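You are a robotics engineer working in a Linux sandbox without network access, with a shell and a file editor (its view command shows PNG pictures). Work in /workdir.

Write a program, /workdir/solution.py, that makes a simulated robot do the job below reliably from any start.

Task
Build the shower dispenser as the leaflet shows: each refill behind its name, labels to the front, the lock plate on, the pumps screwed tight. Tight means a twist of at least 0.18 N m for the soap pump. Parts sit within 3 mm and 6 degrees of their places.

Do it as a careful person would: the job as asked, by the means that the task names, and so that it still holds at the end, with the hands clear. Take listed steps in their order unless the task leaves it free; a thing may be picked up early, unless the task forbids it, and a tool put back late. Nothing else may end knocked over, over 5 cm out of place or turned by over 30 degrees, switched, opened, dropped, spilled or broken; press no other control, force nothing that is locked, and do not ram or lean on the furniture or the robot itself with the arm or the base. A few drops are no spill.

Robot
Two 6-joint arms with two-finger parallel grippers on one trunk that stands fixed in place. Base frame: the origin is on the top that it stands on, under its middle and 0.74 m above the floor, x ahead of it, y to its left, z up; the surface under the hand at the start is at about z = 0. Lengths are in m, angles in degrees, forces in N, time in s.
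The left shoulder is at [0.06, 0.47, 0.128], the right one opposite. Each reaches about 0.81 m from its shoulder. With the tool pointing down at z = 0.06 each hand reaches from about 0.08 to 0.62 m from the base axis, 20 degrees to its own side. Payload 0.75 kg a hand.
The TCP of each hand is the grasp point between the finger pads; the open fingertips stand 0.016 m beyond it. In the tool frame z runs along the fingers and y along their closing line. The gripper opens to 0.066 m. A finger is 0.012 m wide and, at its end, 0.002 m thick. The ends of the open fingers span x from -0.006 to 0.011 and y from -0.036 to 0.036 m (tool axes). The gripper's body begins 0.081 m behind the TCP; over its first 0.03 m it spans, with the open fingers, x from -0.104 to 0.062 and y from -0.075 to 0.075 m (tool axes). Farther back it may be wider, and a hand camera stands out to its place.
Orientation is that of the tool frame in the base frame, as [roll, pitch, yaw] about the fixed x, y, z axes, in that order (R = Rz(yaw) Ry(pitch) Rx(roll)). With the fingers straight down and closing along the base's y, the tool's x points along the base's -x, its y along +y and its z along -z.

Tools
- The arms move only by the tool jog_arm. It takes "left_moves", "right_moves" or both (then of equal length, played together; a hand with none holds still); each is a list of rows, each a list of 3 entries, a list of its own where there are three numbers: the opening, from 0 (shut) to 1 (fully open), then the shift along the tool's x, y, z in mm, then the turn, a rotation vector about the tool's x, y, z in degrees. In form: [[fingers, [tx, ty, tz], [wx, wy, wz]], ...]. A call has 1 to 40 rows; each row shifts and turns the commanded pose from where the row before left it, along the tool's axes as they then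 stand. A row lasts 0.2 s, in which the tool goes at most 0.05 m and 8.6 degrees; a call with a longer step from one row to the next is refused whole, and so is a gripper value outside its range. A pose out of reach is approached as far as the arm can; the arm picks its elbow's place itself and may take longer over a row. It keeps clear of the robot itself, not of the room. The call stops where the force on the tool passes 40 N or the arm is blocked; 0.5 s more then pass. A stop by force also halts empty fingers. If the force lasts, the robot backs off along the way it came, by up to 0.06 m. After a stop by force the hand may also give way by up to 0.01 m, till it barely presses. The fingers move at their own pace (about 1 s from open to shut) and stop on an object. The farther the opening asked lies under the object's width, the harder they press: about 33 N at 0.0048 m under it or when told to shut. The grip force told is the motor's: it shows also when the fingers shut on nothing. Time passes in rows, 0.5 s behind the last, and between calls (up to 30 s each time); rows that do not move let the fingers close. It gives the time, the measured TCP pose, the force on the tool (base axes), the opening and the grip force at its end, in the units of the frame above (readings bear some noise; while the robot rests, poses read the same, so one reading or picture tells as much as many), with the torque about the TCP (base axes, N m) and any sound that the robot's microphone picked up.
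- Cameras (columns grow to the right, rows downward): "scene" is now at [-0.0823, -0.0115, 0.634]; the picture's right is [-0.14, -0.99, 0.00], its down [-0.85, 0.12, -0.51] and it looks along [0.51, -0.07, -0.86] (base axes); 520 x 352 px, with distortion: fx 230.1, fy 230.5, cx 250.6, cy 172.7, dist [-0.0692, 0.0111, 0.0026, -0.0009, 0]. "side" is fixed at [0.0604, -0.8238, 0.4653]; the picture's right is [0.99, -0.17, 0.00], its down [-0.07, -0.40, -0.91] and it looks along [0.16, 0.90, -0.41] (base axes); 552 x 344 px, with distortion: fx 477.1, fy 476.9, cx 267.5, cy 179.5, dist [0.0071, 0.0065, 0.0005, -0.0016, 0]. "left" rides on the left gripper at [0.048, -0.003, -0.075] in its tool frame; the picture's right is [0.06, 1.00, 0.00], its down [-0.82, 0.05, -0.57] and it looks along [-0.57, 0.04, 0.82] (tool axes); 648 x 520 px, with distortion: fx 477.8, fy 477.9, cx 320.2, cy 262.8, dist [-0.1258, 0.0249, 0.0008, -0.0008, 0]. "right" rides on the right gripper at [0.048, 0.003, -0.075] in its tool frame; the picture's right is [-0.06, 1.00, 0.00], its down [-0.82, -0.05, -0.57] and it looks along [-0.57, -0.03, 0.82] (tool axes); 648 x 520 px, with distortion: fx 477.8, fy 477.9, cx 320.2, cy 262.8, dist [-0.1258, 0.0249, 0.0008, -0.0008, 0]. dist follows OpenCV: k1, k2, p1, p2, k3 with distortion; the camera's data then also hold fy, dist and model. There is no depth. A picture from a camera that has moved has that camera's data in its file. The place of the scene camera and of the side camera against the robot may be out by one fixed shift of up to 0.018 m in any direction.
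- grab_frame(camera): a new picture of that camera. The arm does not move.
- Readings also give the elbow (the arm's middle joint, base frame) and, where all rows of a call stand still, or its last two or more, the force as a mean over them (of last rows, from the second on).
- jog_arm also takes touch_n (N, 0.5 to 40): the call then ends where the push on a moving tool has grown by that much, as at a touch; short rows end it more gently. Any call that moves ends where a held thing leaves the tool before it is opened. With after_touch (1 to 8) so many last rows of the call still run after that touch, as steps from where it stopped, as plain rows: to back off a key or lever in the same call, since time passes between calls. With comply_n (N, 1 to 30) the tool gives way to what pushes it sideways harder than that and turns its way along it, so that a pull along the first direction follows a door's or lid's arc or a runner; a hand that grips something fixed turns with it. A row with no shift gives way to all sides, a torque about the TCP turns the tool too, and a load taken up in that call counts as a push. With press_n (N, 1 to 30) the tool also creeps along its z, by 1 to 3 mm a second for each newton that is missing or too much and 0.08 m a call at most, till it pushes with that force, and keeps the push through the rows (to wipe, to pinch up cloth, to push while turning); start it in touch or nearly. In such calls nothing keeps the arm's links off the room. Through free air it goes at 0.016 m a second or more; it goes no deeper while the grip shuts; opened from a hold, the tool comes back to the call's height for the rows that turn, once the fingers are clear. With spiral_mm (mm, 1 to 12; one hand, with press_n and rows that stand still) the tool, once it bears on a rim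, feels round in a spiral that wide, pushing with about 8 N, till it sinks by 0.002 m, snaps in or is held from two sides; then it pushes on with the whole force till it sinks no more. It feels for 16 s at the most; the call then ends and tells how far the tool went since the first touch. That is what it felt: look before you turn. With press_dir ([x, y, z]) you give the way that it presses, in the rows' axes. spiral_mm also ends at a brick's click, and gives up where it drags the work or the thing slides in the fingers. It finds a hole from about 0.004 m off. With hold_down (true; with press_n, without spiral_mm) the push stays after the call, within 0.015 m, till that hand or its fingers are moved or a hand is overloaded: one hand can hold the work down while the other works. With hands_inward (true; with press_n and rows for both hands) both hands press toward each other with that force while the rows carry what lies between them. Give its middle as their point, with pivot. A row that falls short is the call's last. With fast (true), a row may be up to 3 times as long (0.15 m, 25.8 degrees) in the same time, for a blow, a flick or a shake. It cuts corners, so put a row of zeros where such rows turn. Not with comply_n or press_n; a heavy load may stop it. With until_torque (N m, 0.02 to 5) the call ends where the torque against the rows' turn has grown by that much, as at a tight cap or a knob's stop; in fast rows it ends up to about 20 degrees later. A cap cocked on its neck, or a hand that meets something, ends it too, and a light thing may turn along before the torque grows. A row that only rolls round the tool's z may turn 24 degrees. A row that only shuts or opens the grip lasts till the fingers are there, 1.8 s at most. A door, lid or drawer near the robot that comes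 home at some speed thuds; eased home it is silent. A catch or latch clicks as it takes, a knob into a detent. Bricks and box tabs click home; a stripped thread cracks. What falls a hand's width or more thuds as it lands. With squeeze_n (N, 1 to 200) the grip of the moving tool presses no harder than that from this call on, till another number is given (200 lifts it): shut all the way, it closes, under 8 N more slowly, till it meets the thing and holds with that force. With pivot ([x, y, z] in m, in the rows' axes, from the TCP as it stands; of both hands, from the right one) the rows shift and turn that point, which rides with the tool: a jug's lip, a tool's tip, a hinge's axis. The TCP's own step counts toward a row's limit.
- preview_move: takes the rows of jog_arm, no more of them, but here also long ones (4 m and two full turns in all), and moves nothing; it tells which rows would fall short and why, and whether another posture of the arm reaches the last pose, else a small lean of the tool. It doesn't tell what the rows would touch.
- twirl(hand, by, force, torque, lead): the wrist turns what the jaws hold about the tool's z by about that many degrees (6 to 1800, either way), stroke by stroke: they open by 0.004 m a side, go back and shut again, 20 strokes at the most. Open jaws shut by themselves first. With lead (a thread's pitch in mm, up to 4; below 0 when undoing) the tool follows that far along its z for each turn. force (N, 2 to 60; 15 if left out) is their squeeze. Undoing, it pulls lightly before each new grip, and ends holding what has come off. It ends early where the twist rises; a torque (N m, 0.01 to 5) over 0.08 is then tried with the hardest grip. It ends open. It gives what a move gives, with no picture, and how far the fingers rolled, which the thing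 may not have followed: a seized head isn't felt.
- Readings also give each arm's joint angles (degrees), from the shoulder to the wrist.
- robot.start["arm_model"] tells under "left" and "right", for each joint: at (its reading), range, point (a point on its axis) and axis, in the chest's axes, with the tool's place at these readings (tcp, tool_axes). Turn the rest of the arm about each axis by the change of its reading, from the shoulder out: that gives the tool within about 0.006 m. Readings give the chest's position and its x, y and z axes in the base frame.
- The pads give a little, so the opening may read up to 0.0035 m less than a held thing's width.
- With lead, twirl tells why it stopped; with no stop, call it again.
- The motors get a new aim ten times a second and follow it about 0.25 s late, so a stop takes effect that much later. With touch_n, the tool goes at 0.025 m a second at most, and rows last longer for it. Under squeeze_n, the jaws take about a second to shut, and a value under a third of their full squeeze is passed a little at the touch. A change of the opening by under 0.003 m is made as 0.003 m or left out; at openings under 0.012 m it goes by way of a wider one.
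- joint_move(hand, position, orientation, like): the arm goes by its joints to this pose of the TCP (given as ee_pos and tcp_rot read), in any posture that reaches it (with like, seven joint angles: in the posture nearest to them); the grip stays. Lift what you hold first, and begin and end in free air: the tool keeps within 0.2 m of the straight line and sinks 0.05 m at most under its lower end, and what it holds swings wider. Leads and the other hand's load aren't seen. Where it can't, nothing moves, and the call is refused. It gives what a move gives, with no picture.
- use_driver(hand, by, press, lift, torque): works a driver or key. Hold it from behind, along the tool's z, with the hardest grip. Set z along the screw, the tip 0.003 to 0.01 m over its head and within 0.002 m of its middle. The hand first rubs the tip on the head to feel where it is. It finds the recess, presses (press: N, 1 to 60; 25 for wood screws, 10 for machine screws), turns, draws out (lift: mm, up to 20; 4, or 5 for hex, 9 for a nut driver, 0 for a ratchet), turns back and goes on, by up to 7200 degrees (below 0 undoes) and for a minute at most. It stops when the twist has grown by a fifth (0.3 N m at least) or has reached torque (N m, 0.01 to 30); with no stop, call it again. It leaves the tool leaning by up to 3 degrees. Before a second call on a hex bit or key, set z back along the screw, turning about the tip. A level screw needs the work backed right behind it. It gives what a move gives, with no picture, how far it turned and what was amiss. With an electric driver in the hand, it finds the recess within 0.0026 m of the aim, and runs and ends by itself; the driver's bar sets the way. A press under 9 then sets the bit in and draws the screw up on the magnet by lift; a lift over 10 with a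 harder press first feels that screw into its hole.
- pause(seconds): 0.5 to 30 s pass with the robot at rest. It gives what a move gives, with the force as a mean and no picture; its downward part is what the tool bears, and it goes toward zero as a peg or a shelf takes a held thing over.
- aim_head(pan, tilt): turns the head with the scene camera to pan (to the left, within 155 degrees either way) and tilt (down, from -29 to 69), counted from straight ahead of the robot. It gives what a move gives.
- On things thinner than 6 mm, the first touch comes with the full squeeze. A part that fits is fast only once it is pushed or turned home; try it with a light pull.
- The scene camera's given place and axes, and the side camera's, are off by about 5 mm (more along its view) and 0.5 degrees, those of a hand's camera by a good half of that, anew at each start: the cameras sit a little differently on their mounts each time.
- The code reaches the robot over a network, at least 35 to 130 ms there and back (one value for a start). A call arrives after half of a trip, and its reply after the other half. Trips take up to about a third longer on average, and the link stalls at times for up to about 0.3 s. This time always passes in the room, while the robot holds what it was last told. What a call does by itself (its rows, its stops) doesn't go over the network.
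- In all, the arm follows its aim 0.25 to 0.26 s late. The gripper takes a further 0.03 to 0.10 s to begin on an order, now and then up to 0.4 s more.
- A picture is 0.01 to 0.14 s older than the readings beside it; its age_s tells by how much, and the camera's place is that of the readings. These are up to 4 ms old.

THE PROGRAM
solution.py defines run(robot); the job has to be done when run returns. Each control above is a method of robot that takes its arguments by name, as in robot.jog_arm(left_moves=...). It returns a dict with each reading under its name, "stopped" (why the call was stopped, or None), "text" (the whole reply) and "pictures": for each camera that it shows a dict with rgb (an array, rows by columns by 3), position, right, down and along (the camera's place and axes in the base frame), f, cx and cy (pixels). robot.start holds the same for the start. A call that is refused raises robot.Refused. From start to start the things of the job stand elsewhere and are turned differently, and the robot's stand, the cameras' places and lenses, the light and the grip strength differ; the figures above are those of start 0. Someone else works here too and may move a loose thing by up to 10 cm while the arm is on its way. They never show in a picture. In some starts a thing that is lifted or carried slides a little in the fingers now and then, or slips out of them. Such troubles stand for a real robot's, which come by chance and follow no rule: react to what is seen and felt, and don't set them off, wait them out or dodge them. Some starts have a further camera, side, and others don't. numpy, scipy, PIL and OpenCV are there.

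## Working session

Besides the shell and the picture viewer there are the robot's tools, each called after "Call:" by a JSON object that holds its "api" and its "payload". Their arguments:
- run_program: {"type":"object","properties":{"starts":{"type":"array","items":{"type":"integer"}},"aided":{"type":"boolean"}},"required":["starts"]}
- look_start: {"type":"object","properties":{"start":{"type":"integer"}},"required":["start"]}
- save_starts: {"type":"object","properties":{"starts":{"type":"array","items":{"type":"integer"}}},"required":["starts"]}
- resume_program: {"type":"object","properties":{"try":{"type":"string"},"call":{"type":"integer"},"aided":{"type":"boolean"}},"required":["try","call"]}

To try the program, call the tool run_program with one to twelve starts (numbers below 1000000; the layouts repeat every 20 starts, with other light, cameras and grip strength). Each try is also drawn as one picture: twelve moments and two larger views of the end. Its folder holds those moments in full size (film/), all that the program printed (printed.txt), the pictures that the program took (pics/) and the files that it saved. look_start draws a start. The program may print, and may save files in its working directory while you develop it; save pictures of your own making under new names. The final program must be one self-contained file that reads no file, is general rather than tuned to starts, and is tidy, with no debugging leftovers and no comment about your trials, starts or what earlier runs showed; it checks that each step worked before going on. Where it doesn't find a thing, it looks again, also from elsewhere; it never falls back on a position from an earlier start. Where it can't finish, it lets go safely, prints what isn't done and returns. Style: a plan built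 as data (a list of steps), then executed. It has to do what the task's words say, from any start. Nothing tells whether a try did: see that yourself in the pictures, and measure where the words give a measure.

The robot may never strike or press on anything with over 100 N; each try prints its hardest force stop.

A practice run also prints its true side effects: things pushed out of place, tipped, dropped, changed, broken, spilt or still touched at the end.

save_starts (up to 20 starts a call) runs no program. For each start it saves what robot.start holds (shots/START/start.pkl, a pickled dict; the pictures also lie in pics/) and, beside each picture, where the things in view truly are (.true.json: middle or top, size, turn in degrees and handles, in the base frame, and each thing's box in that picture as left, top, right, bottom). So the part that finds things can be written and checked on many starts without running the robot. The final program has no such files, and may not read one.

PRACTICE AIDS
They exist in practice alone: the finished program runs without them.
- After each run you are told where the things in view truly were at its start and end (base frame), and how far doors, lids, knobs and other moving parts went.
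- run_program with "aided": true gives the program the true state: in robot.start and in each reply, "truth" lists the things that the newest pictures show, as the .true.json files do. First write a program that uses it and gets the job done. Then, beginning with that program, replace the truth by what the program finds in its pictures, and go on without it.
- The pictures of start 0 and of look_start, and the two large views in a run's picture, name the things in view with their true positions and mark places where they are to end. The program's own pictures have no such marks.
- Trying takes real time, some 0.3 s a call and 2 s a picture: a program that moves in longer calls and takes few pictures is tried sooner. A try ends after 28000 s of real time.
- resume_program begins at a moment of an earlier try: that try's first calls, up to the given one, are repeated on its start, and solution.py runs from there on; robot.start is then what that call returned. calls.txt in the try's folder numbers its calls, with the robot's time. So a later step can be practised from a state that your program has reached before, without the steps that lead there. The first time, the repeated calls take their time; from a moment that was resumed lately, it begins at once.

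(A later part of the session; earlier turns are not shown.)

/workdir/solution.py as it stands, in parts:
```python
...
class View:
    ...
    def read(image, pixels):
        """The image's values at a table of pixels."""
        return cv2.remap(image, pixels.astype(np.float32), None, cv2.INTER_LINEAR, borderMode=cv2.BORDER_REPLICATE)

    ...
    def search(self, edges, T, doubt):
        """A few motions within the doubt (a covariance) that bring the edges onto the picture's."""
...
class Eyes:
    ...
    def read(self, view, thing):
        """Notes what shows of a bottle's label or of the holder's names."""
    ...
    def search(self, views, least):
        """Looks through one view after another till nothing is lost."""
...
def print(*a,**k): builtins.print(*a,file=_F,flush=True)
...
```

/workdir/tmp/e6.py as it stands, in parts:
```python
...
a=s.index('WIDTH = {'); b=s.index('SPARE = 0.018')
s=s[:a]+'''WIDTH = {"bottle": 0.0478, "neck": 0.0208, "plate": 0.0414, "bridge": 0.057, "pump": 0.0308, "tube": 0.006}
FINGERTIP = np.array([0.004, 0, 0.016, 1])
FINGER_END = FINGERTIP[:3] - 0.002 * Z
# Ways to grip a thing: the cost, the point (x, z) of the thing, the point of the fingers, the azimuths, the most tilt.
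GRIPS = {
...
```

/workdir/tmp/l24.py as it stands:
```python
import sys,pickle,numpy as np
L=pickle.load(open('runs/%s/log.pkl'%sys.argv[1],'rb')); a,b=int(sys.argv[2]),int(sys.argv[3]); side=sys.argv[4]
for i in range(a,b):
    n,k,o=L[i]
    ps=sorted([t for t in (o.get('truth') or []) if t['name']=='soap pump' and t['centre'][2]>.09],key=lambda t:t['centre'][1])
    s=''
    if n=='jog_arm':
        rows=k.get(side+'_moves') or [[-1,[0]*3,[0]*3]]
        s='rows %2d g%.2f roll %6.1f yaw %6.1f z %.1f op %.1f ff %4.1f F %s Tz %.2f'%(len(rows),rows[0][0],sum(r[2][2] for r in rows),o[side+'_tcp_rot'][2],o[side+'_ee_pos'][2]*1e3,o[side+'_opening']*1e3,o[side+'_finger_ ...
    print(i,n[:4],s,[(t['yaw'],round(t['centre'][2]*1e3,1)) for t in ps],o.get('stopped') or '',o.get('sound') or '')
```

```bash
cd /workdir; grep -n "stroke \[" runs/038_start348/spy.txt | sed -n 4,11p | cut -c1-230; python tmp/l24.py 038_start348 300 420 left | grep -v grab | awk '{print}' | cut -c1-170 | grep "g0.00" | head -90
```

```text
146:#335   stroke ['left'] now 713 guess 728 z 32.8 tight False [0.11, 0.15, 0.13, 0.1, 0.15, 0.16, 0.12, 0.13, 0.12, 0.1, 0.26, 0.18, 0.16, 0.18, 0.2, 0.18, 0.18, 0.19, 0.17]
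149:#351   stroke ['left'] now 728 guess 713 z 32.9 tight False [0.13, 0.09, 0.12, 0.1, 0.14, 0.33, 0.4, 0.42]
152:#365   stroke ['left'] now 708 guess 728 z 32.3 tight False [0.4, 0.08, 0.12, 0.16, 0.1, 0.14]
155:#381   stroke ['left'] now 726 guess 708 z 32.7 tight False [0.11, 0.07, 0.09, 0.08, 0.13, 0.1, 0.08, 0.32]
158:#397   stroke ['left'] now 745 guess 728 z 32.6 tight False [0.35, 0.28, 0.3, 0.25, 0.22]
161:#410   stroke ['left'] now 745 guess 757 z 32.8 tight False [0.53, 0.46, 0.37, 0.42, 0.37]
164:#423   stroke ['left'] now 745 guess 745 z 32.9 tight True [0.38, 0.48, 0.43, 0.51, 0.41, 0.41]
184:#486   stroke ['left'] now 262 guess 262 z 37.5 tight False []
301 jog_ rows  2 g0.00 roll    0.0 yaw  113.0 z 146.6 op 30.1 ff 23.2 F [-2.5, 2.7, 1.3] Tz -0.02 [(20.0, 105.0)]  
302 jog_ rows 13 g0.00 roll   86.2 yaw   27.6 z 146.0 op 30.1 ff 22.4 F [8.9, -9.0, 2.6] Tz 0.13 [(-65.0, 104.0)]  
313 jog_ rows  2 g0.00 roll    0.0 yaw -137.3 z 146.5 op 29.6 ff 23.2 F [-3.8, 3.5, 0.4] Tz -0.10 [(-65.0, 104.0)]  
314 jog_ rows  2 g0.00 roll    2.6 yaw -139.7 z 146.6 op 29.6 ff 23.1 F [-7.5, 5.9, 0.6] Tz 0.09 [(-67.0, 104.0)]  
315 jog_ rows  2 g0.00 roll    2.5 yaw -142.1 z 146.6 op 29.6 ff 23.0 F [-8.4, 6.2, 0.1] Tz 0.13 [(-70.0, 104.0)]  
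316 jog_ rows  2 g0.00 roll    2.4 yaw -144.4 z 146.6 op 29.6 ff 23.1 F [-5.8, 4.9, 0.4] Tz 0.11 [(-72.0, 104.0)]  
317 jog_ rows  2 g0.00 roll    2.5 yaw -146.9 z 146.6 op 29.6 ff 23.4 F [-5.7, 4.7, -0.3] Tz 0.09 [(-75.0, 104.0)]  
318 jog_ rows  2 g0.00 roll    2.4 yaw -149.3 z 146.5 op 29.6 ff 22.8 F [-7.0, 6.9, 0.2] Tz 0.13 [(-77.0, 104.0)]  
319 jog_ rows  2 g0.00 roll    2.4 yaw -151.9 z 146.5 op 29.6 ff 23.1 F [-4.9, 3.4, 0.9] Tz 0.15 [(-80.0, 104.0)]  
320 jog_ rows  2 g0.00 roll    2.4 yaw -154.4 z 146.5 op 29.6 ff 23.1 F [-9.5, 7.4, -0.5] Tz 0.10 [(-82.0, 104.0)]  
321 jog_ rows  2 g0.00 roll    2.5 yaw -156.4 z 146.5 op 29.6 ff 23.2 F [-7.9, 6.4, 0.1] Tz 0.11 [(-84.0, 104.0)]  
322 jog_ rows  2 g0.00 roll    2.4 yaw -158.8 z 146.5 op 29.6 ff 22.7 F [-3.8, 3.1, 1.6] Tz 0.11 [(-86.0, 104.0)]  
323 jog_ rows  2 g0.00 roll    2.4 yaw -161.6 z 146.5 op 29.6 ff 22.8 F [-7.6, 5.7, 0.0] Tz 0.08 [(-89.0, 104.0)]  
324 jog_ rows  2 g0.00 roll    2.4 yaw -163.8 z 146.5 op 29.6 ff 22.6 F [-6.6, 4.8, 2.0] Tz 0.25 [(-91.0, 104.0)]  
325 jog_ rows  2 g0.00 roll    2.4 yaw -166.7 z 147.2 op 29.3 ff 22.8 F [-9.4, 6.7, 0.3] Tz 0.16 [(-62.0, 105.0)]  
326 jog_ rows  2 g0.00 roll    2.4 yaw -169.3 z 147.2 op 29.3 ff 23.1 F [-10.0, 6.7, 1.5] Tz 0.14 [(-65.0, 105.0)]  
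327 jog_ rows  2 g0.00 roll    2.4 yaw -171.8 z 147.1 op 29.3 ff 23.0 F [-12.0, 10.1, -0.2] Tz 0.16 [(-67.0, 105.0)]  
328 jog_ rows  2 g0.00 roll    2.4 yaw -174.0 z 147.0 op 29.3 ff 22.5 F [-9.6, 7.7, 0.9] Tz 0.18 [(-70.0, 105.0)]  
329 jog_ rows  2 g0.00 roll    2.4 yaw -176.3 z 146.9 op 29.3 ff 22.6 F [-10.5, 8.5, -0.3] Tz 0.16 [(-72.0, 105.0)]  
330 jog_ rows  2 g0.00 roll    2.4 yaw -178.5 z 146.9 op 29.3 ff 22.9 F [-10.3, 7.8, 0.5] Tz 0.16 [(-74.0, 105.0)]  
331 jog_ rows  2 g0.00 roll    2.4 yaw  178.8 z 146.9 op 29.3 ff 23.4 F [-7.4, 4.4, 4.3] Tz 0.18 [(-77.0, 105.0)]  
332 jog_ rows  2 g0.00 roll    3.0 yaw  176.4 z 146.9 op 29.3 ff 22.9 F [-2.7, 1.7, 7.6] Tz 0.17 [(-79.0, 105.0)]  
340 jog_ rows  2 g0.00 roll    0.0 yaw -150.9 z 145.8 op 29.7 ff 23.2 F [0.1, 1.3, 3.6] Tz -0.08 [(-79.0, 104.0)]  
341 jog_ rows  2 g0.00 roll    2.4 yaw -152.8 z 145.8 op 29.7 ff 23.5 F [1.7, -0.6, 2.5] Tz 0.13 [(-81.0, 104.0)]  
342 jog_ rows  2 g0.00 roll    2.2 yaw -155.2 z 145.8 op 29.7 ff 22.7 F [0.5, -0.6, 2.8] Tz 0.09 [(-83.0, 104.0)]  
343 jog_ rows  2 g0.00 roll    2.2 yaw -157.3 z 145.8 op 29.7 ff 23.4 F [-3.3, 4.3, 0.0] Tz 0.11 [(-85.0, 104.0)]  
344 jog_ rows  2 g0.00 roll    2.3 yaw -159.5 z 145.8 op 29.7 ff 22.7 F [-3.8, 4.0, 0.0] Tz 0.09 [(-88.0, 104.0)]  
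345 jog_ rows  2 g0.00 roll    2.2 yaw -162.0 z 145.8 op 29.7 ff 22.7 F [0.1, 1.9, 2.4] Tz 0.14 [(-90.0, 104.0)]  
346 jog_ rows  2 g0.00 roll    2.2 yaw -164.0 z 145.8 op 29.7 ff 22.6 F [-3.7, 4.6, 0.1] Tz 0.32 [(-92.0, 104.0)]  
347 jog_ rows  2 g0.00 roll    2.2 yaw -166.2 z 145.8 op 29.6 ff 22.7 F [1.3, -0.9, 3.5] Tz 0.40 [(-93.0, 104.0)]  
348 jog_ rows  2 g0.00 roll    2.3 yaw -168.0 z 145.6 op 29.6 ff 23.0 F [-3.1, 4.1, 0.4] Tz 0.41 [(-93.0, 104.0)]  
356 jog_ rows  2 g0.00 roll    0.0 yaw -166.1 z 146.0 op 29.6 ff 23.3 F [-3.1, 1.8, 4.2] Tz 0.03 [(-93.0, 104.0)]  
357 jog_ rows  2 g0.00 roll    2.3 yaw -167.7 z 145.9 op 29.6 ff 22.8 F [-3.3, 2.2, 0.7] Tz 0.39 [(-93.0, 104.0)]  
358 jog_ rows  2 g0.00 roll    2.2 yaw -170.6 z 146.0 op 29.6 ff 23.3 F [-4.1, 3.1, 1.5] Tz 0.07 [(-66.0, 104.0)]  
359 jog_ rows  2 g0.00 roll    2.2 yaw -172.7 z 145.9 op 29.6 ff 23.2 F [-3.7, 3.5, 1.0] Tz 0.11 [(-68.0, 104.0)]  
360 jog_ rows  2 g0.00 roll    2.2 yaw -174.8 z 145.9 op 29.6 ff 23.1 F [-3.9, 2.4, 0.8] Tz 0.15 [(-70.0, 104.0)]  
361 jog_ rows  2 g0.00 roll    2.2 yaw -177.1 z 145.9 op 29.6 ff 23.1 F [-3.4, 2.1, 2.1] Tz 0.10 [(-72.0, 104.0)]  
362 jog_ rows  2 g0.00 roll    2.2 yaw -179.6 z 145.9 op 29.6 ff 23.1 F [-3.4, 2.5, 0.7] Tz 0.14 [(-75.0, 104.0)]  
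370 jog_ rows  2 g0.00 roll    0.0 yaw -146.9 z 143.6 op 29.1 ff 22.8 F [-5.8, 6.9, -0.3] Tz -0.08 [(-75.0, 104.0)]  
371 jog_ rows  2 g0.00 roll    2.6 yaw -148.8 z 143.7 op 29.1 ff 22.7 F [-0.4, 0.0, 2.6] Tz 0.11 [(-76.0, 104.0)]  
372 jog_ rows  2 g0.00 roll    2.2 yaw -151.2 z 143.7 op 29.1 ff 23.3 F [-0.1, 1.0, 2.5] Tz 0.07 [(-79.0, 104.0)]  
373 jog_ rows  2 g0.00 roll    2.2 yaw -153.7 z 143.6 op 29.1 ff 22.9 F [0.5, -1.0, 2.3] Tz 0.09 [(-81.0, 104.0)]  
374 jog_ rows  2 g0.00 roll    2.2 yaw -155.7 z 143.6 op 29.1 ff 22.6 F [4.7, -4.9, 6.5] Tz 0.09 [(-83.0, 104.0)]  
375 jog_ rows  2 g0.00 roll    2.2 yaw -158.1 z 143.6 op 29.1 ff 22.8 F [-1.8, 2.4, 0.4] Tz 0.12 [(-86.0, 104.0)]  
376 jog_ rows  2 g0.00 roll    2.3 yaw -160.2 z 143.6 op 29.1 ff 23.1 F [-1.5, 2.4, -0.9] Tz 0.09 [(-88.0, 104.0)]  
377 jog_ rows  2 g0.00 roll    2.3 yaw -162.3 z 143.6 op 29.1 ff 23.1 F [3.8, -3.3, 2.8] Tz 0.09 [(-90.0, 104.0)]  
378 jog_ rows  2 g0.00 roll    2.2 yaw -164.4 z 143.6 op 29.1 ff 22.7 F [-6.8, 7.6, -0.1] Tz 0.30 [(-92.0, 104.0)]  
389 jog_ rows  2 g0.00 roll    0.0 yaw -165.2 z 144.1 op 29.9 ff 22.4 F [-2.4, 1.6, 2.1] Tz -0.03 [(-110.0, 104.0)]  
390 jog_ rows  2 g0.00 roll    2.8 yaw -166.9 z 144.1 op 30.0 ff 22.9 F [-4.6, 2.3, 0.3] Tz 0.34 [(-111.0, 104.0)]  
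391 jog_ rows  2 g0.00 roll    2.4 yaw -169.1 z 144.1 op 30.0 ff 23.4 F [2.5, -2.9, 5.3] Tz 0.29 [(-111.0, 104.0)]  
392 jog_ rows  2 g0.00 roll    2.5 yaw -171.8 z 144.1 op 29.9 ff 22.8 F [-7.3, 6.1, -3.4] Tz 0.29 [(-111.0, 104.0)]  
393 jog_ rows  2 g0.00 roll    2.4 yaw -174.4 z 144.2 op 29.8 ff 22.4 F [-3.1, 2.8, -0.8] Tz 0.24 [(-111.0, 104.0)]  
394 jog_ rows  2 g0.00 roll    3.0 yaw -176.9 z 144.2 op 29.6 ff 23.0 F [-6.4, 6.7, -3.6] Tz 0.21 [(-111.0, 104.0)]  
402 jog_ rows  2 g0.00 roll    0.0 yaw  176.5 z 145.2 op 29.3 ff 22.8 F [0.9, -2.4, 4.4] Tz -0.08 [(-111.0, 104.0)]  
403 jog_ rows  2 g0.00 roll    2.7 yaw  174.9 z 145.1 op 29.3 ff 23.3 F [-4.5, 3.0, 1.0] Tz 0.52 [(-111.0, 104.0)]  
404 jog_ rows  2 g0.00 roll    2.4 yaw  172.8 z 145.1 op 29.4 ff 23.0 F [2.0, -2.4, 4.1] Tz 0.46 [(-111.0, 104.0)]  
405 jog_ rows  2 g0.00 roll    2.4 yaw  170.1 z 145.0 op 29.6 ff 22.5 F [2.4, -2.7, 4.9] Tz 0.37 [(-111.0, 104.0)]  
406 jog_ rows  2 g0.00 roll    2.5 yaw  167.5 z 145.1 op 29.8 ff 22.9 F [-4.5, 3.2, -2.1] Tz 0.42 [(-111.0, 104.0)]  
407 jog_ rows  2 g0.00 roll    2.4 yaw  165.0 z 145.0 op 29.9 ff 23.1 F [-2.2, 0.8, -0.1] Tz 0.37 [(-111.0, 104.0)]  
414 jog_ rows  2 g0.00 roll    0.0 yaw  176.6 z 145.9 op 29.6 ff 22.8 F [-0.2, -0.1, 2.0] Tz 0.08 [(-111.0, 104.0)]  
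415 jog_ rows  2 g0.00 roll    2.2 yaw  175.1 z 145.9 op 29.6 ff 22.8 F [-4.9, 2.8, -0.2] Tz 0.38 [(-111.0, 104.0)]  
416 jog_ rows  2 g0.00 roll    2.3 yaw  172.8 z 145.9 op 29.6 ff 22.8 F [-0.6, -0.4, 3.1] Tz 0.48 [(-111.0, 104.0)]  
417 jog_ rows  2 g0.00 roll    2.3 yaw  170.9 z 146.0 op 29.7 ff 22.7 F [-1.8, -0.8, 3.9] Tz 0.43 [(-111.0, 104.0)]  
418 jog_ rows  2 g0.00 roll    2.3 yaw  168.4 z 146.0 op 29.9 ff 23.0 F [-1.6, -0.3, 4.2] Tz 0.51 [(-111.0, 104.0)]  
419 jog_ rows  2 g0.00 roll    2.3 yaw  165.9 z 145.8 op 29.9 ff 22.8 F [-4.6, 3.4, 2.1] Tz 0.41 [(-111.0, 104.0)]  
```

```bash
cd /workdir; python dev/build.py final; cp solution.py dev/old/042.py; wc -l solution.py; awk 'length>120' solution.py | wc -l; cat > tmp/unused.py <<'E'
import ast,re,collections
src=open('solution.py').read(); t=ast.parse(src)
names=collections.Counter(re.findall(r'[A-Za-z_]\w*',src))
defs=set()
for n in ast.walk(t):
    if isinstance(n,(ast.FunctionDef,ast.ClassDef)): defs.add(n.name)
    if isinstance(n,ast.Name) and isinstance(n.ctx,ast.Store): defs.add(n.id)
    if isinstance(n,ast.Attribute) and isinstance(n.ctx,ast.Store): defs.add(n.attr)
    if isinstance(n,ast.arg): defs.add(n.arg)
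    if isinstance(n,(ast.Import,ast.ImportFrom)): defs|={(a.asname or a.name) for a in n.names}
print('used once:',[d for d in defs if names[d]<2])
print([l for l in src.split('\n') if re.search(r'open\(|pickle|truth|imwrite|trial|\bstart \d|earlier',l)])
E
python tmp/unused.py; python -m pyflakes solution.py 2>&1 | head -5; cat src/a_base.py
```

```text
2440 solution.py
0
used once: ['_count', 'run']
[]
python3.13: No module named pyflakes
"""Builds the shower dispenser: the refills behind their names, the lock plate on, the pumps screwed tight.

The edges of each part are matched in the pictures, and one Kalman filter holds the parts' poses together with
the errors of the arms and the cameras. The plan is a list of steps, each with an action and a check.
"""
import contextlib
import copy
import functools
import itertools
from dataclasses import dataclass, replace

import cv2
import numpy as np

# ---------------------------------------------------------------- geometry

X, Y, Z = np.eye(3)
MM = 0.001
DEG = np.pi / 180


def unit(v):
    v = np.asarray(v, float)
    return v / np.maximum(np.linalg.norm(v, axis=-1, keepdims=True), 1e-12)


def dot(a, b):
    return np.einsum("...i,...i", a, b)


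def wrap(angle):
    return (angle + np.pi) % (2 * np.pi) - np.pi


def rot(vector):
    """Rotation matrix of a rotation vector."""
    return cv2.Rodrigues(np.array(vector, float))[0]


def rotvec(R):
    skew = np.array([R[2, 1] - R[1, 2], R[0, 2] - R[2, 0], R[1, 0] - R[0, 1]]) / 2
    if np.trace(R) > 0:
        return unit(skew) * np.arctan2(np.linalg.norm(skew), (np.trace(R) - 1) / 2)
    return cv2.Rodrigues(np.ascontiguousarray(R))[0].ravel()


def pose(p=(0, 0, 0), R=np.eye(3)):
    T = np.eye(4)
    T[:3, :3], T[:3, 3] = R, p
    return T


def turned(vector):
    return pose(R=rot(vector))


def inv(T):
    return pose(-T[:3, 3] @ T[:3, :3], T[:3, :3].T)


def apply(T, points):
    return np.asarray(points) @ T[:3, :3].T + T[:3, 3]


def exp(d):
    """Pose of a shift and a rotation vector."""
    return pose(d[:3], rot(d[3:]))


def log(T):
    return np.r_[T[:3, 3], rotvec(T[:3, :3])]


def adjoint(T):
    """Takes a small motion from the frame T to the frame that T is given in."""
    A = np.zeros((6, 6))
    A[:3, :3] = A[3:, 3:] = T[:3, :3]
    A[:3, 3:] = np.cross(T[:3, 3], T[:3, :3].T).T
    return A


def raised(T, height):
    return pose(height * Z) @ T


def about(point, vector):
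    """The motion that turns by a rotation vector about a point."""
    return pose(point) @ turned(vector) @ pose(-point)


def heading(R):
    """The part of a rotation that turns about z."""
    return np.arctan2(R[1, 0] - R[0, 1], R[0, 0] + R[1, 1])


def angle_between(a, b):
    return np.arccos(np.clip(dot(a, b), -1, 1))


def apart(A, B):
    """The distance and the angle between two poses."""
    way = log(inv(A) @ B)
    return np.linalg.norm(way[:3]), np.linalg.norm(way[3:])


def coaxial(A, B):
    """Whether two poses are much the same but for a turn about their z."""
    return apart(A, B)[0] < 12 * MM and angle_between(A[:3, 2], B[:3, 2]) < 3 * DEG


def cheapest(entries, count=None):
    """Entries that begin with a cost, in its order."""
    return sorted(entries, key=lambda entry: entry[0])[:count]


def spread(x, y, z, rx, ry, rz):
    """Standard deviations of a pose, given in mm and degrees."""
    return np.array([x * MM, y * MM, z * MM, rx * DEG, ry * DEG, rz * DEG])


# ---------------------------------------------------------------- arm kinematics

DOWN = turned(np.pi * Y)
UPPER_ARM = np.array([0.0595, 0, 0.300])
FOREARM = 0.300
WRIST_TO_TCP = 0.1997
JOINT_RANGE = DEG * np.array([[-170, 170], [-100, 66], [25, 165], [-165, 165], [15, 121], [-169, 169]])
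JOINT_STOPS = JOINT_RANGE + DEG * np.array([[-2, 2], [-2, 2], [-6, 2], [-2, 2], [-2, 2], [-2, 2]])
SHOULDER = {"left": np.array([0.06, 0.47, 0.128]), "right": np.array([0.06, -0.47, 0.128])}


def chain(side, q):
    """The tool's pose, the joints' axes and a point on each axis."""
    R, axes = np.eye(3), []
    turns = []
    for axis, angle in zip((Z, Y, Y, Z, Y, Z), q):
        axes.append(R @ axis)
        R = R @ rot(axis * angle)
        turns.append(R)
    shoulder = SHOULDER[side]
    elbow = shoulder + turns[1] @ UPPER_ARM
    wrist = elbow + FOREARM * turns[2][:, 2]
    points = [shoulder, shoulder, elbow, wrist, wrist, wrist]
    return pose(wrist + WRIST_TO_TCP * R[:, 2], R), np.array(axes), np.array(points)


def forward(side, q):
    return chain(side, q)[0]


def inverse(side, T):
    """Joint angles, elbow up; the elbow comes out straight where T is out of reach."""
    wrist = T[:3, 3] - WRIST_TO_TCP * T[:3, 2] - SHOULDER[side]
    upper, crank = np.linalg.norm(UPPER_ARM), np.arctan2(UPPER_ARM[0], UPPER_ARM[2])
    bend = np.arccos(np.clip((wrist @ wrist - upper ** 2 - FOREARM ** 2) / (2 * upper * FOREARM), -1, 1))
    waist = np.arctan2(wrist[1], wrist[0])
    lift = (np.arctan2(np.hypot(*wrist[:2]), wrist[2]) - crank
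            - np.arctan2(FOREARM * np.sin(bend), upper + FOREARM * np.cos(bend)))
    M = (rot(Z * waist) @ rot(Y * (lift + bend + crank))).T @ T[:3, :3]
    return np.array([waist, lift, bend + crank, np.arctan2(M[1, 2], M[0, 2]),
                     np.arccos(np.clip(M[2, 2], -1, 1)), np.arctan2(M[2, 1], -M[2, 0])])


def room_in_joints(q, limits=JOINT_RANGE):
    """How far the joints are from their limits; below 0 beyond them."""
    return min((q - limits[:, 0]).min(), (limits[:, 1] - q).min())
```

```bash
cd /workdir; cat src/b_shapes.py
```

```text
# ---------------------------------------------------------------- shapes of the things (mm)

OUTLINE, CREASE, MARK = range(3)
ANY = np.zeros(3)
DARK = -unit([1, 1, 1])
CREAM = unit([1, 0.45, -0.2])


class Shape:
    """Edge samples to match in pictures, and solids that hide things and are to be avoided.

    An edge sample has a place, a direction, the normals of its two faces, a rounding radius
    and a tint: the way in which the colour inside the edge differs from the one outside.
    """

    def __init__(self, tint):
        self.tint, self.table, self.boxes, self.cylinders = tint, np.zeros((0, 18)), [], []

    def edge(self, points, along, normal_a, normal_b, kind, radius=0, tint=None, weight=1):
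        columns = (points * MM, along, normal_a, normal_b, self.tint if tint is None else tint,
                   (kind, radius * MM, weight))
        self.table = np.r_[self.table, np.hstack([np.broadcast_to(c, points.shape) for c in columns])]

    def line(self, a, b, normal_a, normal_b, kind, count, **more):
        a, b = np.array(a, float), np.array(b, float)
        shares = (np.arange(count)[:, None] + 0.5) / max(count, 1)
        self.edge(a + shares * (b - a), unit(b - a), normal_a, normal_b, kind, **more)

    def ring(self, centre, size, kind, count, slopes=(np.pi / 2, 0), **more):
        """A level ring between two faces whose normals rise by these slopes."""
        angles = (np.arange(count) + 0.5) * 2 * np.pi / count
        out = np.c_[np.cos(angles), np.sin(angles), np.zeros(count)]
        normals = (np.cos(slope) * out + np.sin(slope) * Z for slope in slopes)
        self.edge(centre + size * out, np.cross(Z, out), *normals, kind, **more)

    def patch(self, centre, u, v, normal, counts, **more):
        for (a, b), count, sign in ((s, n, k) for s, n in zip(((u, v), (v, u)), counts) for k in (-1, 1)):
            middle = centre + sign * b
            self.line(middle - 0.9 * a, middle + 0.9 * a, normal, sign * unit(b), MARK, count, **more)

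    def rod(self, x, radius, bottom, top, count, trim=(1, 1), **more):
        self.cylinders.append(np.array([x, radius, bottom, top]) * MM)
        for a, b in ((X, Y), (Y, -X), (-X, -Y), (-Y, X)):
            self.line((x, 0, bottom + trim[0]), (x, 0, top - trim[1]), a, b, OUTLINE, count, radius=radius, **more)

    def lathe(self, profile, count, top=OUTLINE):
        """A turned body; its profile of radii and heights runs from the bottom up."""
        slopes = [-np.pi / 2]
        for (r0, z0), (r1, z1) in itertools.pairwise(profile):
            self.rod(0, min(r0, r1), z0, z1, 6 * (r0 == r1))
            slopes.append(np.arctan2(r0 - r1, z1 - z0))
        for (radius, z), pair in zip(profile, itertools.pairwise(slopes + [np.pi / 2])):
            self.ring((0, 0, z), radius, top if z == profile[-1][1] else OUTLINE, count, pair)

    def box(self, low, high, counts=(0, 0, 0), kind=CREASE, radii=(0, 0, 0), trim=0, underside=True, **more):
        low, high, axes = np.array(low, float), np.array(high, float), np.eye(3)
        self.boxes.append((low * MM, high * MM, max(radii) * MM))
        for i, sj, sk in itertools.product(range(3), (-1, 1), (-1, 1)):
            j, k = (i + 1) % 3, (i + 2) % 3
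            normal_a, normal_b = sj * axes[j], sk * axes[k]
            if underside or normal_a[2] + normal_b[2] >= 0:
                middle = (low + high) / 2 + (normal_a + normal_b) * ((high - low) / 2 - radii[i])
                half = axes[i] * ((high - low)[i] / 2 - max(trim, radii[j], radii[k]))
                self.line(middle - half, middle + half, normal_a, normal_b, kind, counts[i], radius=radii[i], **more)

    def edges(self, eye):
        """Edge points as seen from eye, with their outward direction and whether they show."""
        centre, along, normal_a, normal_b, tint = np.hsplit(self.table[:, :15], 5)
        kind, radius, weight = self.table[:, 15:].T
        across = eye - centre - dot(eye - centre, along)[:, None] * along
        out = np.cross(along, unit(across))
        out *= np.where(dot(out, normal_a + normal_b) < 0, -1, 1)[:, None]
        sine = np.minimum(radius / np.maximum(np.linalg.norm(across, axis=1), 1e-6), 0.9)[:, None]
        out = out * np.sqrt(1 - sine ** 2) + unit(across) * sine
        points = centre + radius[:, None] * out
        sight = unit(eye - points)
        face_a, face_b = dot(sight, normal_a), dot(sight, normal_b)
        outline, mark = face_a * face_b < 0, kind == MARK
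        shows = np.select([kind == OUTLINE, mark], [outline, face_a > 0.15], np.maximum(face_a, face_b) > 0.03)
        off_surface = np.where(mark[:, None], normal_a, np.where(outline[:, None], out, normal_a + normal_b))
        plain = outline | mark
        return {"points": points, "along": along, "out": np.where(mark[:, None], normal_b, out),
                "probe": points + 1.2 * MM * off_surface, "tint": tint * plain[:, None],
                "weight": weight * np.where(plain, 1, 0.5), "shows": shows & (abs(dot(sight, along)) < 0.98)}

    def hides(self, points, eye):
        """Which points have a solid between them and the eye."""
        ray = eye - points + 1e-9
        hidden = np.zeros(len(points), bool)
        for low, high, radius in self.boxes:
            inset = 0.3 * radius * (X + Y)
            a, b = (low + inset - points) / ray, (high - inset - points) / ray
            hidden |= np.maximum(np.minimum(a, b).max(1), 0) < np.minimum(np.maximum(a, b).min(1), 1)
        for x, radius, bottom, top in self.cylinders:
            start, flat = points[:, :2] - (x, 0), ray[:, :2]
            square = dot(flat, flat)
            middle = -dot(start, flat) / square
            half = np.sqrt(np.maximum(middle ** 2 - (dot(start, start) - radius ** 2) / square, 0))
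            a, b = (bottom - points[:, 2]) / ray[:, 2], (top - points[:, 2]) / ray[:, 2]
            hidden |= (np.maximum(np.maximum(middle - half, np.minimum(a, b)), 0)
                       < np.minimum(np.minimum(middle + half, np.maximum(a, b)), 1))
        return hidden

    def bounds(self):
        """The lowest and the highest corner of each solid."""
        return np.array([box[:2] for box in self.boxes]
                        + [((x - r, -r, bottom), (x + r, r, top)) for x, r, bottom, top in self.cylinders])

    def corners(self):
        return np.array([list(itertools.product(*bounds.T)) for bounds in self.bounds()])

    def centre(self):
        bounds = self.bounds()
        return (bounds.min((0, 1)) + bounds.max((0, 1))) / 2

    def near(self, points, margin):
        """Which points lie within a margin of the box round all solids."""
        bounds = self.bounds()
        return ((points > bounds.min((0, 1)) - margin) & (points < bounds.max((0, 1)) + margin)).all(-1)

    def distance(self, points):
        """Signed distance of points from the solids."""
        gaps = [(abs(points - (low + high) / 2) - (high - low) / 2 + radius, radius)
                for low, high, radius in self.boxes]
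        gaps += [(np.c_[np.hypot(points[:, 0] - x, points[:, 1]) - radius,
                        abs(points[:, 2] - (bottom + top) / 2) - (top - bottom) / 2], 0)
                 for x, radius, bottom, top in self.cylinders]
        return np.min([np.linalg.norm(np.maximum(gap, 0), axis=1) + np.minimum(gap.max(1), 0) - radius
                       for gap, radius in gaps], axis=0)


PITCH = 80
POCKETS = (-PITCH, 0, PITCH)
POST = 128
POCKET_FLOOR = 14
POST_SHOULDER, POST_TOP = 113.6, 137
NECK_TOP = 119
SPOUT_BOX = ((-4.35, -28.5, 108.1), (4.35, -9, 114.9))
STAND_HOLES = (-65, 0, 65)
SIGN = {"height": 20.75, "out": 42, "half": (28, 9), "least": 0.3}
LABEL = {"height": 63.6, "out": 23.9, "half": (13, 20), "least": 1}
REFILLS = {
    "shampoo": {"tint": unit([1, -0.1, -0.8]), "hue": (0.77, 0.21)},
    "body wash": {"tint": unit([-0.6, 0.45, -0.7]), "hue": (0.18, 0.57)},
    "conditioner": {"tint": CREAM, "hue": (0.4, 0.34)},
}


def refill_of_hue(hue):
    return min(REFILLS, key=lambda name: np.linalg.norm(hue - REFILLS[name]["hue"]))


def holder_shape(sides=(), filled=()):
    """The holder, with its name signs on the given sides along y and the rims of its empty pockets."""
    shape = Shape(DARK)
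    shape.box((-144.7, -42, 3), (144.7, 42, 39.75), (50, 16, 6), trim=3)
    shape.boxes[0][1][2] = 38.2 * MM
    for x in POCKETS:
        if x not in filled:
            shape.patch((x, 0, 38.2), 24.65 * X, 24.65 * Y, Z, (8, 8))
        for side in sides:
            shape.patch((x, side * SIGN["out"], SIGN["height"]), 35 * X, 12.8 * Z, side * Y, (8, 3), tint=ANY)
    for x in (-POST, POST):
        shape.rod(x, 6.95, 39.75, POST_SHOULDER, 12, trim=(10, 2), tint=ANY)
        shape.rod(x, 4, POST_SHOULDER, POST_TOP, 5, trim=(2, 1), tint=ANY)
        shape.ring((x, 0, POST_SHOULDER), 6.95, CREASE, 12, tint=ANY, weight=0.5)
    return shape


def bottle_shape(tint=ANY):
    shape = Shape(tint)
    shape.box((-23.9, -23.9, 0), (23.9, 23.9, 98), (0, 0, 22), OUTLINE, (0, 0, 6.5), trim=4)
    for out in (X, Y, -X, -Y):
        ends = 17 * np.outer((-1, 1), np.cross(Z, out))
        shape.line(*(ends + 23.9 * out), -Z, out, OUTLINE, 10)
        shape.line(*(ends + 18.9 * out + 95.2 * Z), Z, out, OUTLINE, 10, radius=5)
        shape.line(*(ends + 22.6 * out + 98.75 * Z), unit(out + 0.6 * Z), Z, MARK, 8, tint=ANY, weight=0.5)
    shape.rod(0, 10.5, 98, NECK_TOP - 1, 5, trim=(5, 1), tint=ANY, weight=0.5)
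    shape.ring((0, 0, NECK_TOP), 10.5, OUTLINE, 24, tint=ANY, weight=0.5)
    shape.ring((0, 0, NECK_TOP - 1.1), 7.45, MARK, 20, (125 * DEG, 0), tint=DARK)
    return shape


def plate_shape(tint=ANY):
    shape = Shape(tint)
    shape.box((-139.6, -20.85, 0), (139.6, 20.85, 6), (50, 8, 0), trim=2, underside=False)
    for xs, size, count in ((POCKETS, 13.35, 24), ((-POST, POST), 5.6, 12)):
        for x in xs:
            shape.ring((x, 0, 6), size, MARK, count, tint=-tint)
    return shape


def pump_shape(tint=ANY):
    shape = Shape(tint)
    shape.lathe([(15.3, 74.8), (15.3, 92.2), (12.9, 94.2)], 32, top=CREASE)
    shape.rod(0, 4.5, 94.2, 103.1, 0)
    shape.lathe([(8.9, 103.1), (10.4, 105.2), (10.4, 113.9), (8.9, 116)], 24)
    shape.box(*SPOUT_BOX, (3, 7, 2), OUTLINE, (1.7, 1.7, 1.7))
    shape.rod(0, 2.7, 0, 74.8, 14, trim=(2, 12), tint=-tint)
    shape.ring((0, 0, 0), 2.7, OUTLINE, 8, (-np.pi / 2, 0), tint=-tint)
    return shape


def stand_shape():
    shape = Shape(CREAM)
    shape.box((-21.75, -84.8, 7), (21.75, 84.8, 74), (8, 24, 8), trim=3, underside=False, weight=0.5)
    shape.box((-45, -90, 0), (45, 90, 7), (18, 40, 0), OUTLINE, trim=8)
    return shape


def leaflet_shape():
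    """The leaflet's board; the room behind it counts as solid."""
    shape = Shape(CREAM)
    shape.box((-210, 0, 0), (210, 3, 303), (40, 0, 30), OUTLINE, trim=5)
    shape.boxes[0][1][1] = 120 * MM
    return shape


def finger_shape(opening):
    """The outline of both fingers, in the tool's frame."""
    shape = Shape(DARK)
    for sign in (-1, 1):
        for a, b, out, count in (((8, -0.05, 15.85), (0.5, -0.13, 15.7), -Y, 8),
                                 ((8.8, 2.67, 13.8), (13.52, 13.21, -10), X, 16),
                                 ((-3.54, 0.43, 10), (-18.14, 4.53, -30), -Y, 16)):
            a, b, out = (v * (1, sign, 1) for v in (a + opening / MM / 2 * Y, b + opening / MM / 2 * Y, out))
            shape.line(a, b, unit(X - Z), out, MARK, count)
    return shape


FINGER_HULLS = MM * np.array([
    [(9, 0, 16), (8.4, 2, 16), (-1, 0, 16), (20, 27, -42), (-24, 6, -46), (-24, 45, -46)],
    [(19, 4, -33), (19, 60, -33), (-10, 4, -30), (-24, 6, -46), (-24, 60, -46), (10, 60, -50)]])


def plain_shape(boxes=(), rods=()):
    shape = Shape(ANY)
    for low, high in boxes:
        shape.box(low, high)
    for x, radius, bottom, top in rods:
        shape.rod(x, radius, bottom, top, 0)
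    return shape


ARM_BASE = plain_shape([((-190, -50, 0), (0, 50, 60))], [(0, 95, 0, 45), (0, 55, 45, 170)])
PLATE_REST = plain_shape([((-51, -34, -16), (-39, 34, -1)), ((39, -34, -16), (51, 34, -1)),
                          ((-39, -6, -16), (39, 6, -8))])
SPOUT = plain_shape([SPOUT_BOX])
FIXTURES = {
    "mast": ((0, 0, 0), plain_shape(rods=[(0, 50, 0, 110), (-25, 40, 110, 250), (-65, 42, 250, 400)])),
    "left base": (SHOULDER["left"] * (1, 1, 0), ARM_BASE),
    "right base": (SHOULDER["right"] * (1, 1, 0), ARM_BASE),
}
WALLS = {
    "left wall": ((0, 0.59, 0), plain_shape([((-500, 0, 0), (900, 300, 900))])),
    "right wall": ((0, -0.61, 0), plain_shape([((-500, -300, 0), (900, 0, 900))])),
    "back wall": ((0.63, 0, 0), plain_shape([((0, -900, 0), (300, 900, 900))])),
}


def balls_in_box(low, high, radius):
    """Balls (x, y, z, radius; m) that fill a box given in mm."""
    ticks = [np.linspace(a + radius, b - radius, int(np.ceil((b - a - 2 * radius) / (1.5 * radius))) + 1)
             if b - a > 2 * radius else [(a + b) / 2] for a, b in zip(low, high)]
    return MM * np.array([(*point, radius) for point in itertools.product(*ticks)])


def one_finger():
    balls = []
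    for z in (15, 10, 5, 0, -6, -13, -21, -30, -40, -52, -66):
        share = min((16 - z) / 58, 1)
        inner, outer = 6 * share, 2 + 27 * share
        radius = max((outer - inner) / 2, 1.5)
        balls.append(balls_in_box((-1 - 26 * share, inner, z), (9 + 11 * share, outer, z), radius))
    return np.vstack(balls)


def finger_balls(opening):
    balls = FINGER_BALLS + (0, opening / 2, 0, 0)
    return np.r_[balls, balls * (1, -1, 1, 1)]


FINGER_BALLS = one_finger()
HAND_BALLS = np.vstack([balls_in_box((-26, -77, -112), (18, 77, -76), 18),
                        balls_in_box((15, -14, -98), (62, 14, -70), 14),
                        balls_in_box((-36, -28, -225), (26, 28, -105), 29),
                        balls_in_box((-108, -24, -142), (-30, 24, -97), 20)]) + (0, 0, 0, 7 * MM)
CARRIED_BALLS = {
    "bottle": np.r_[balls_in_box((-24.5, -24.5, 0), (24.5, 24.5, 100), 10), [[0, 0, 0.11, 0.011]]],
    "plate": balls_in_box((-141, -22, -1), (141, 22, 7), 5),
    "pump": np.r_[balls_in_box((-3, -3, 0), (3, 3, 78), 3), balls_in_box((-15, -15, 75), (15, 15, 116), 10),
                  balls_in_box((-4, -30, 108), (4, -9, 116), 4)],
}
```

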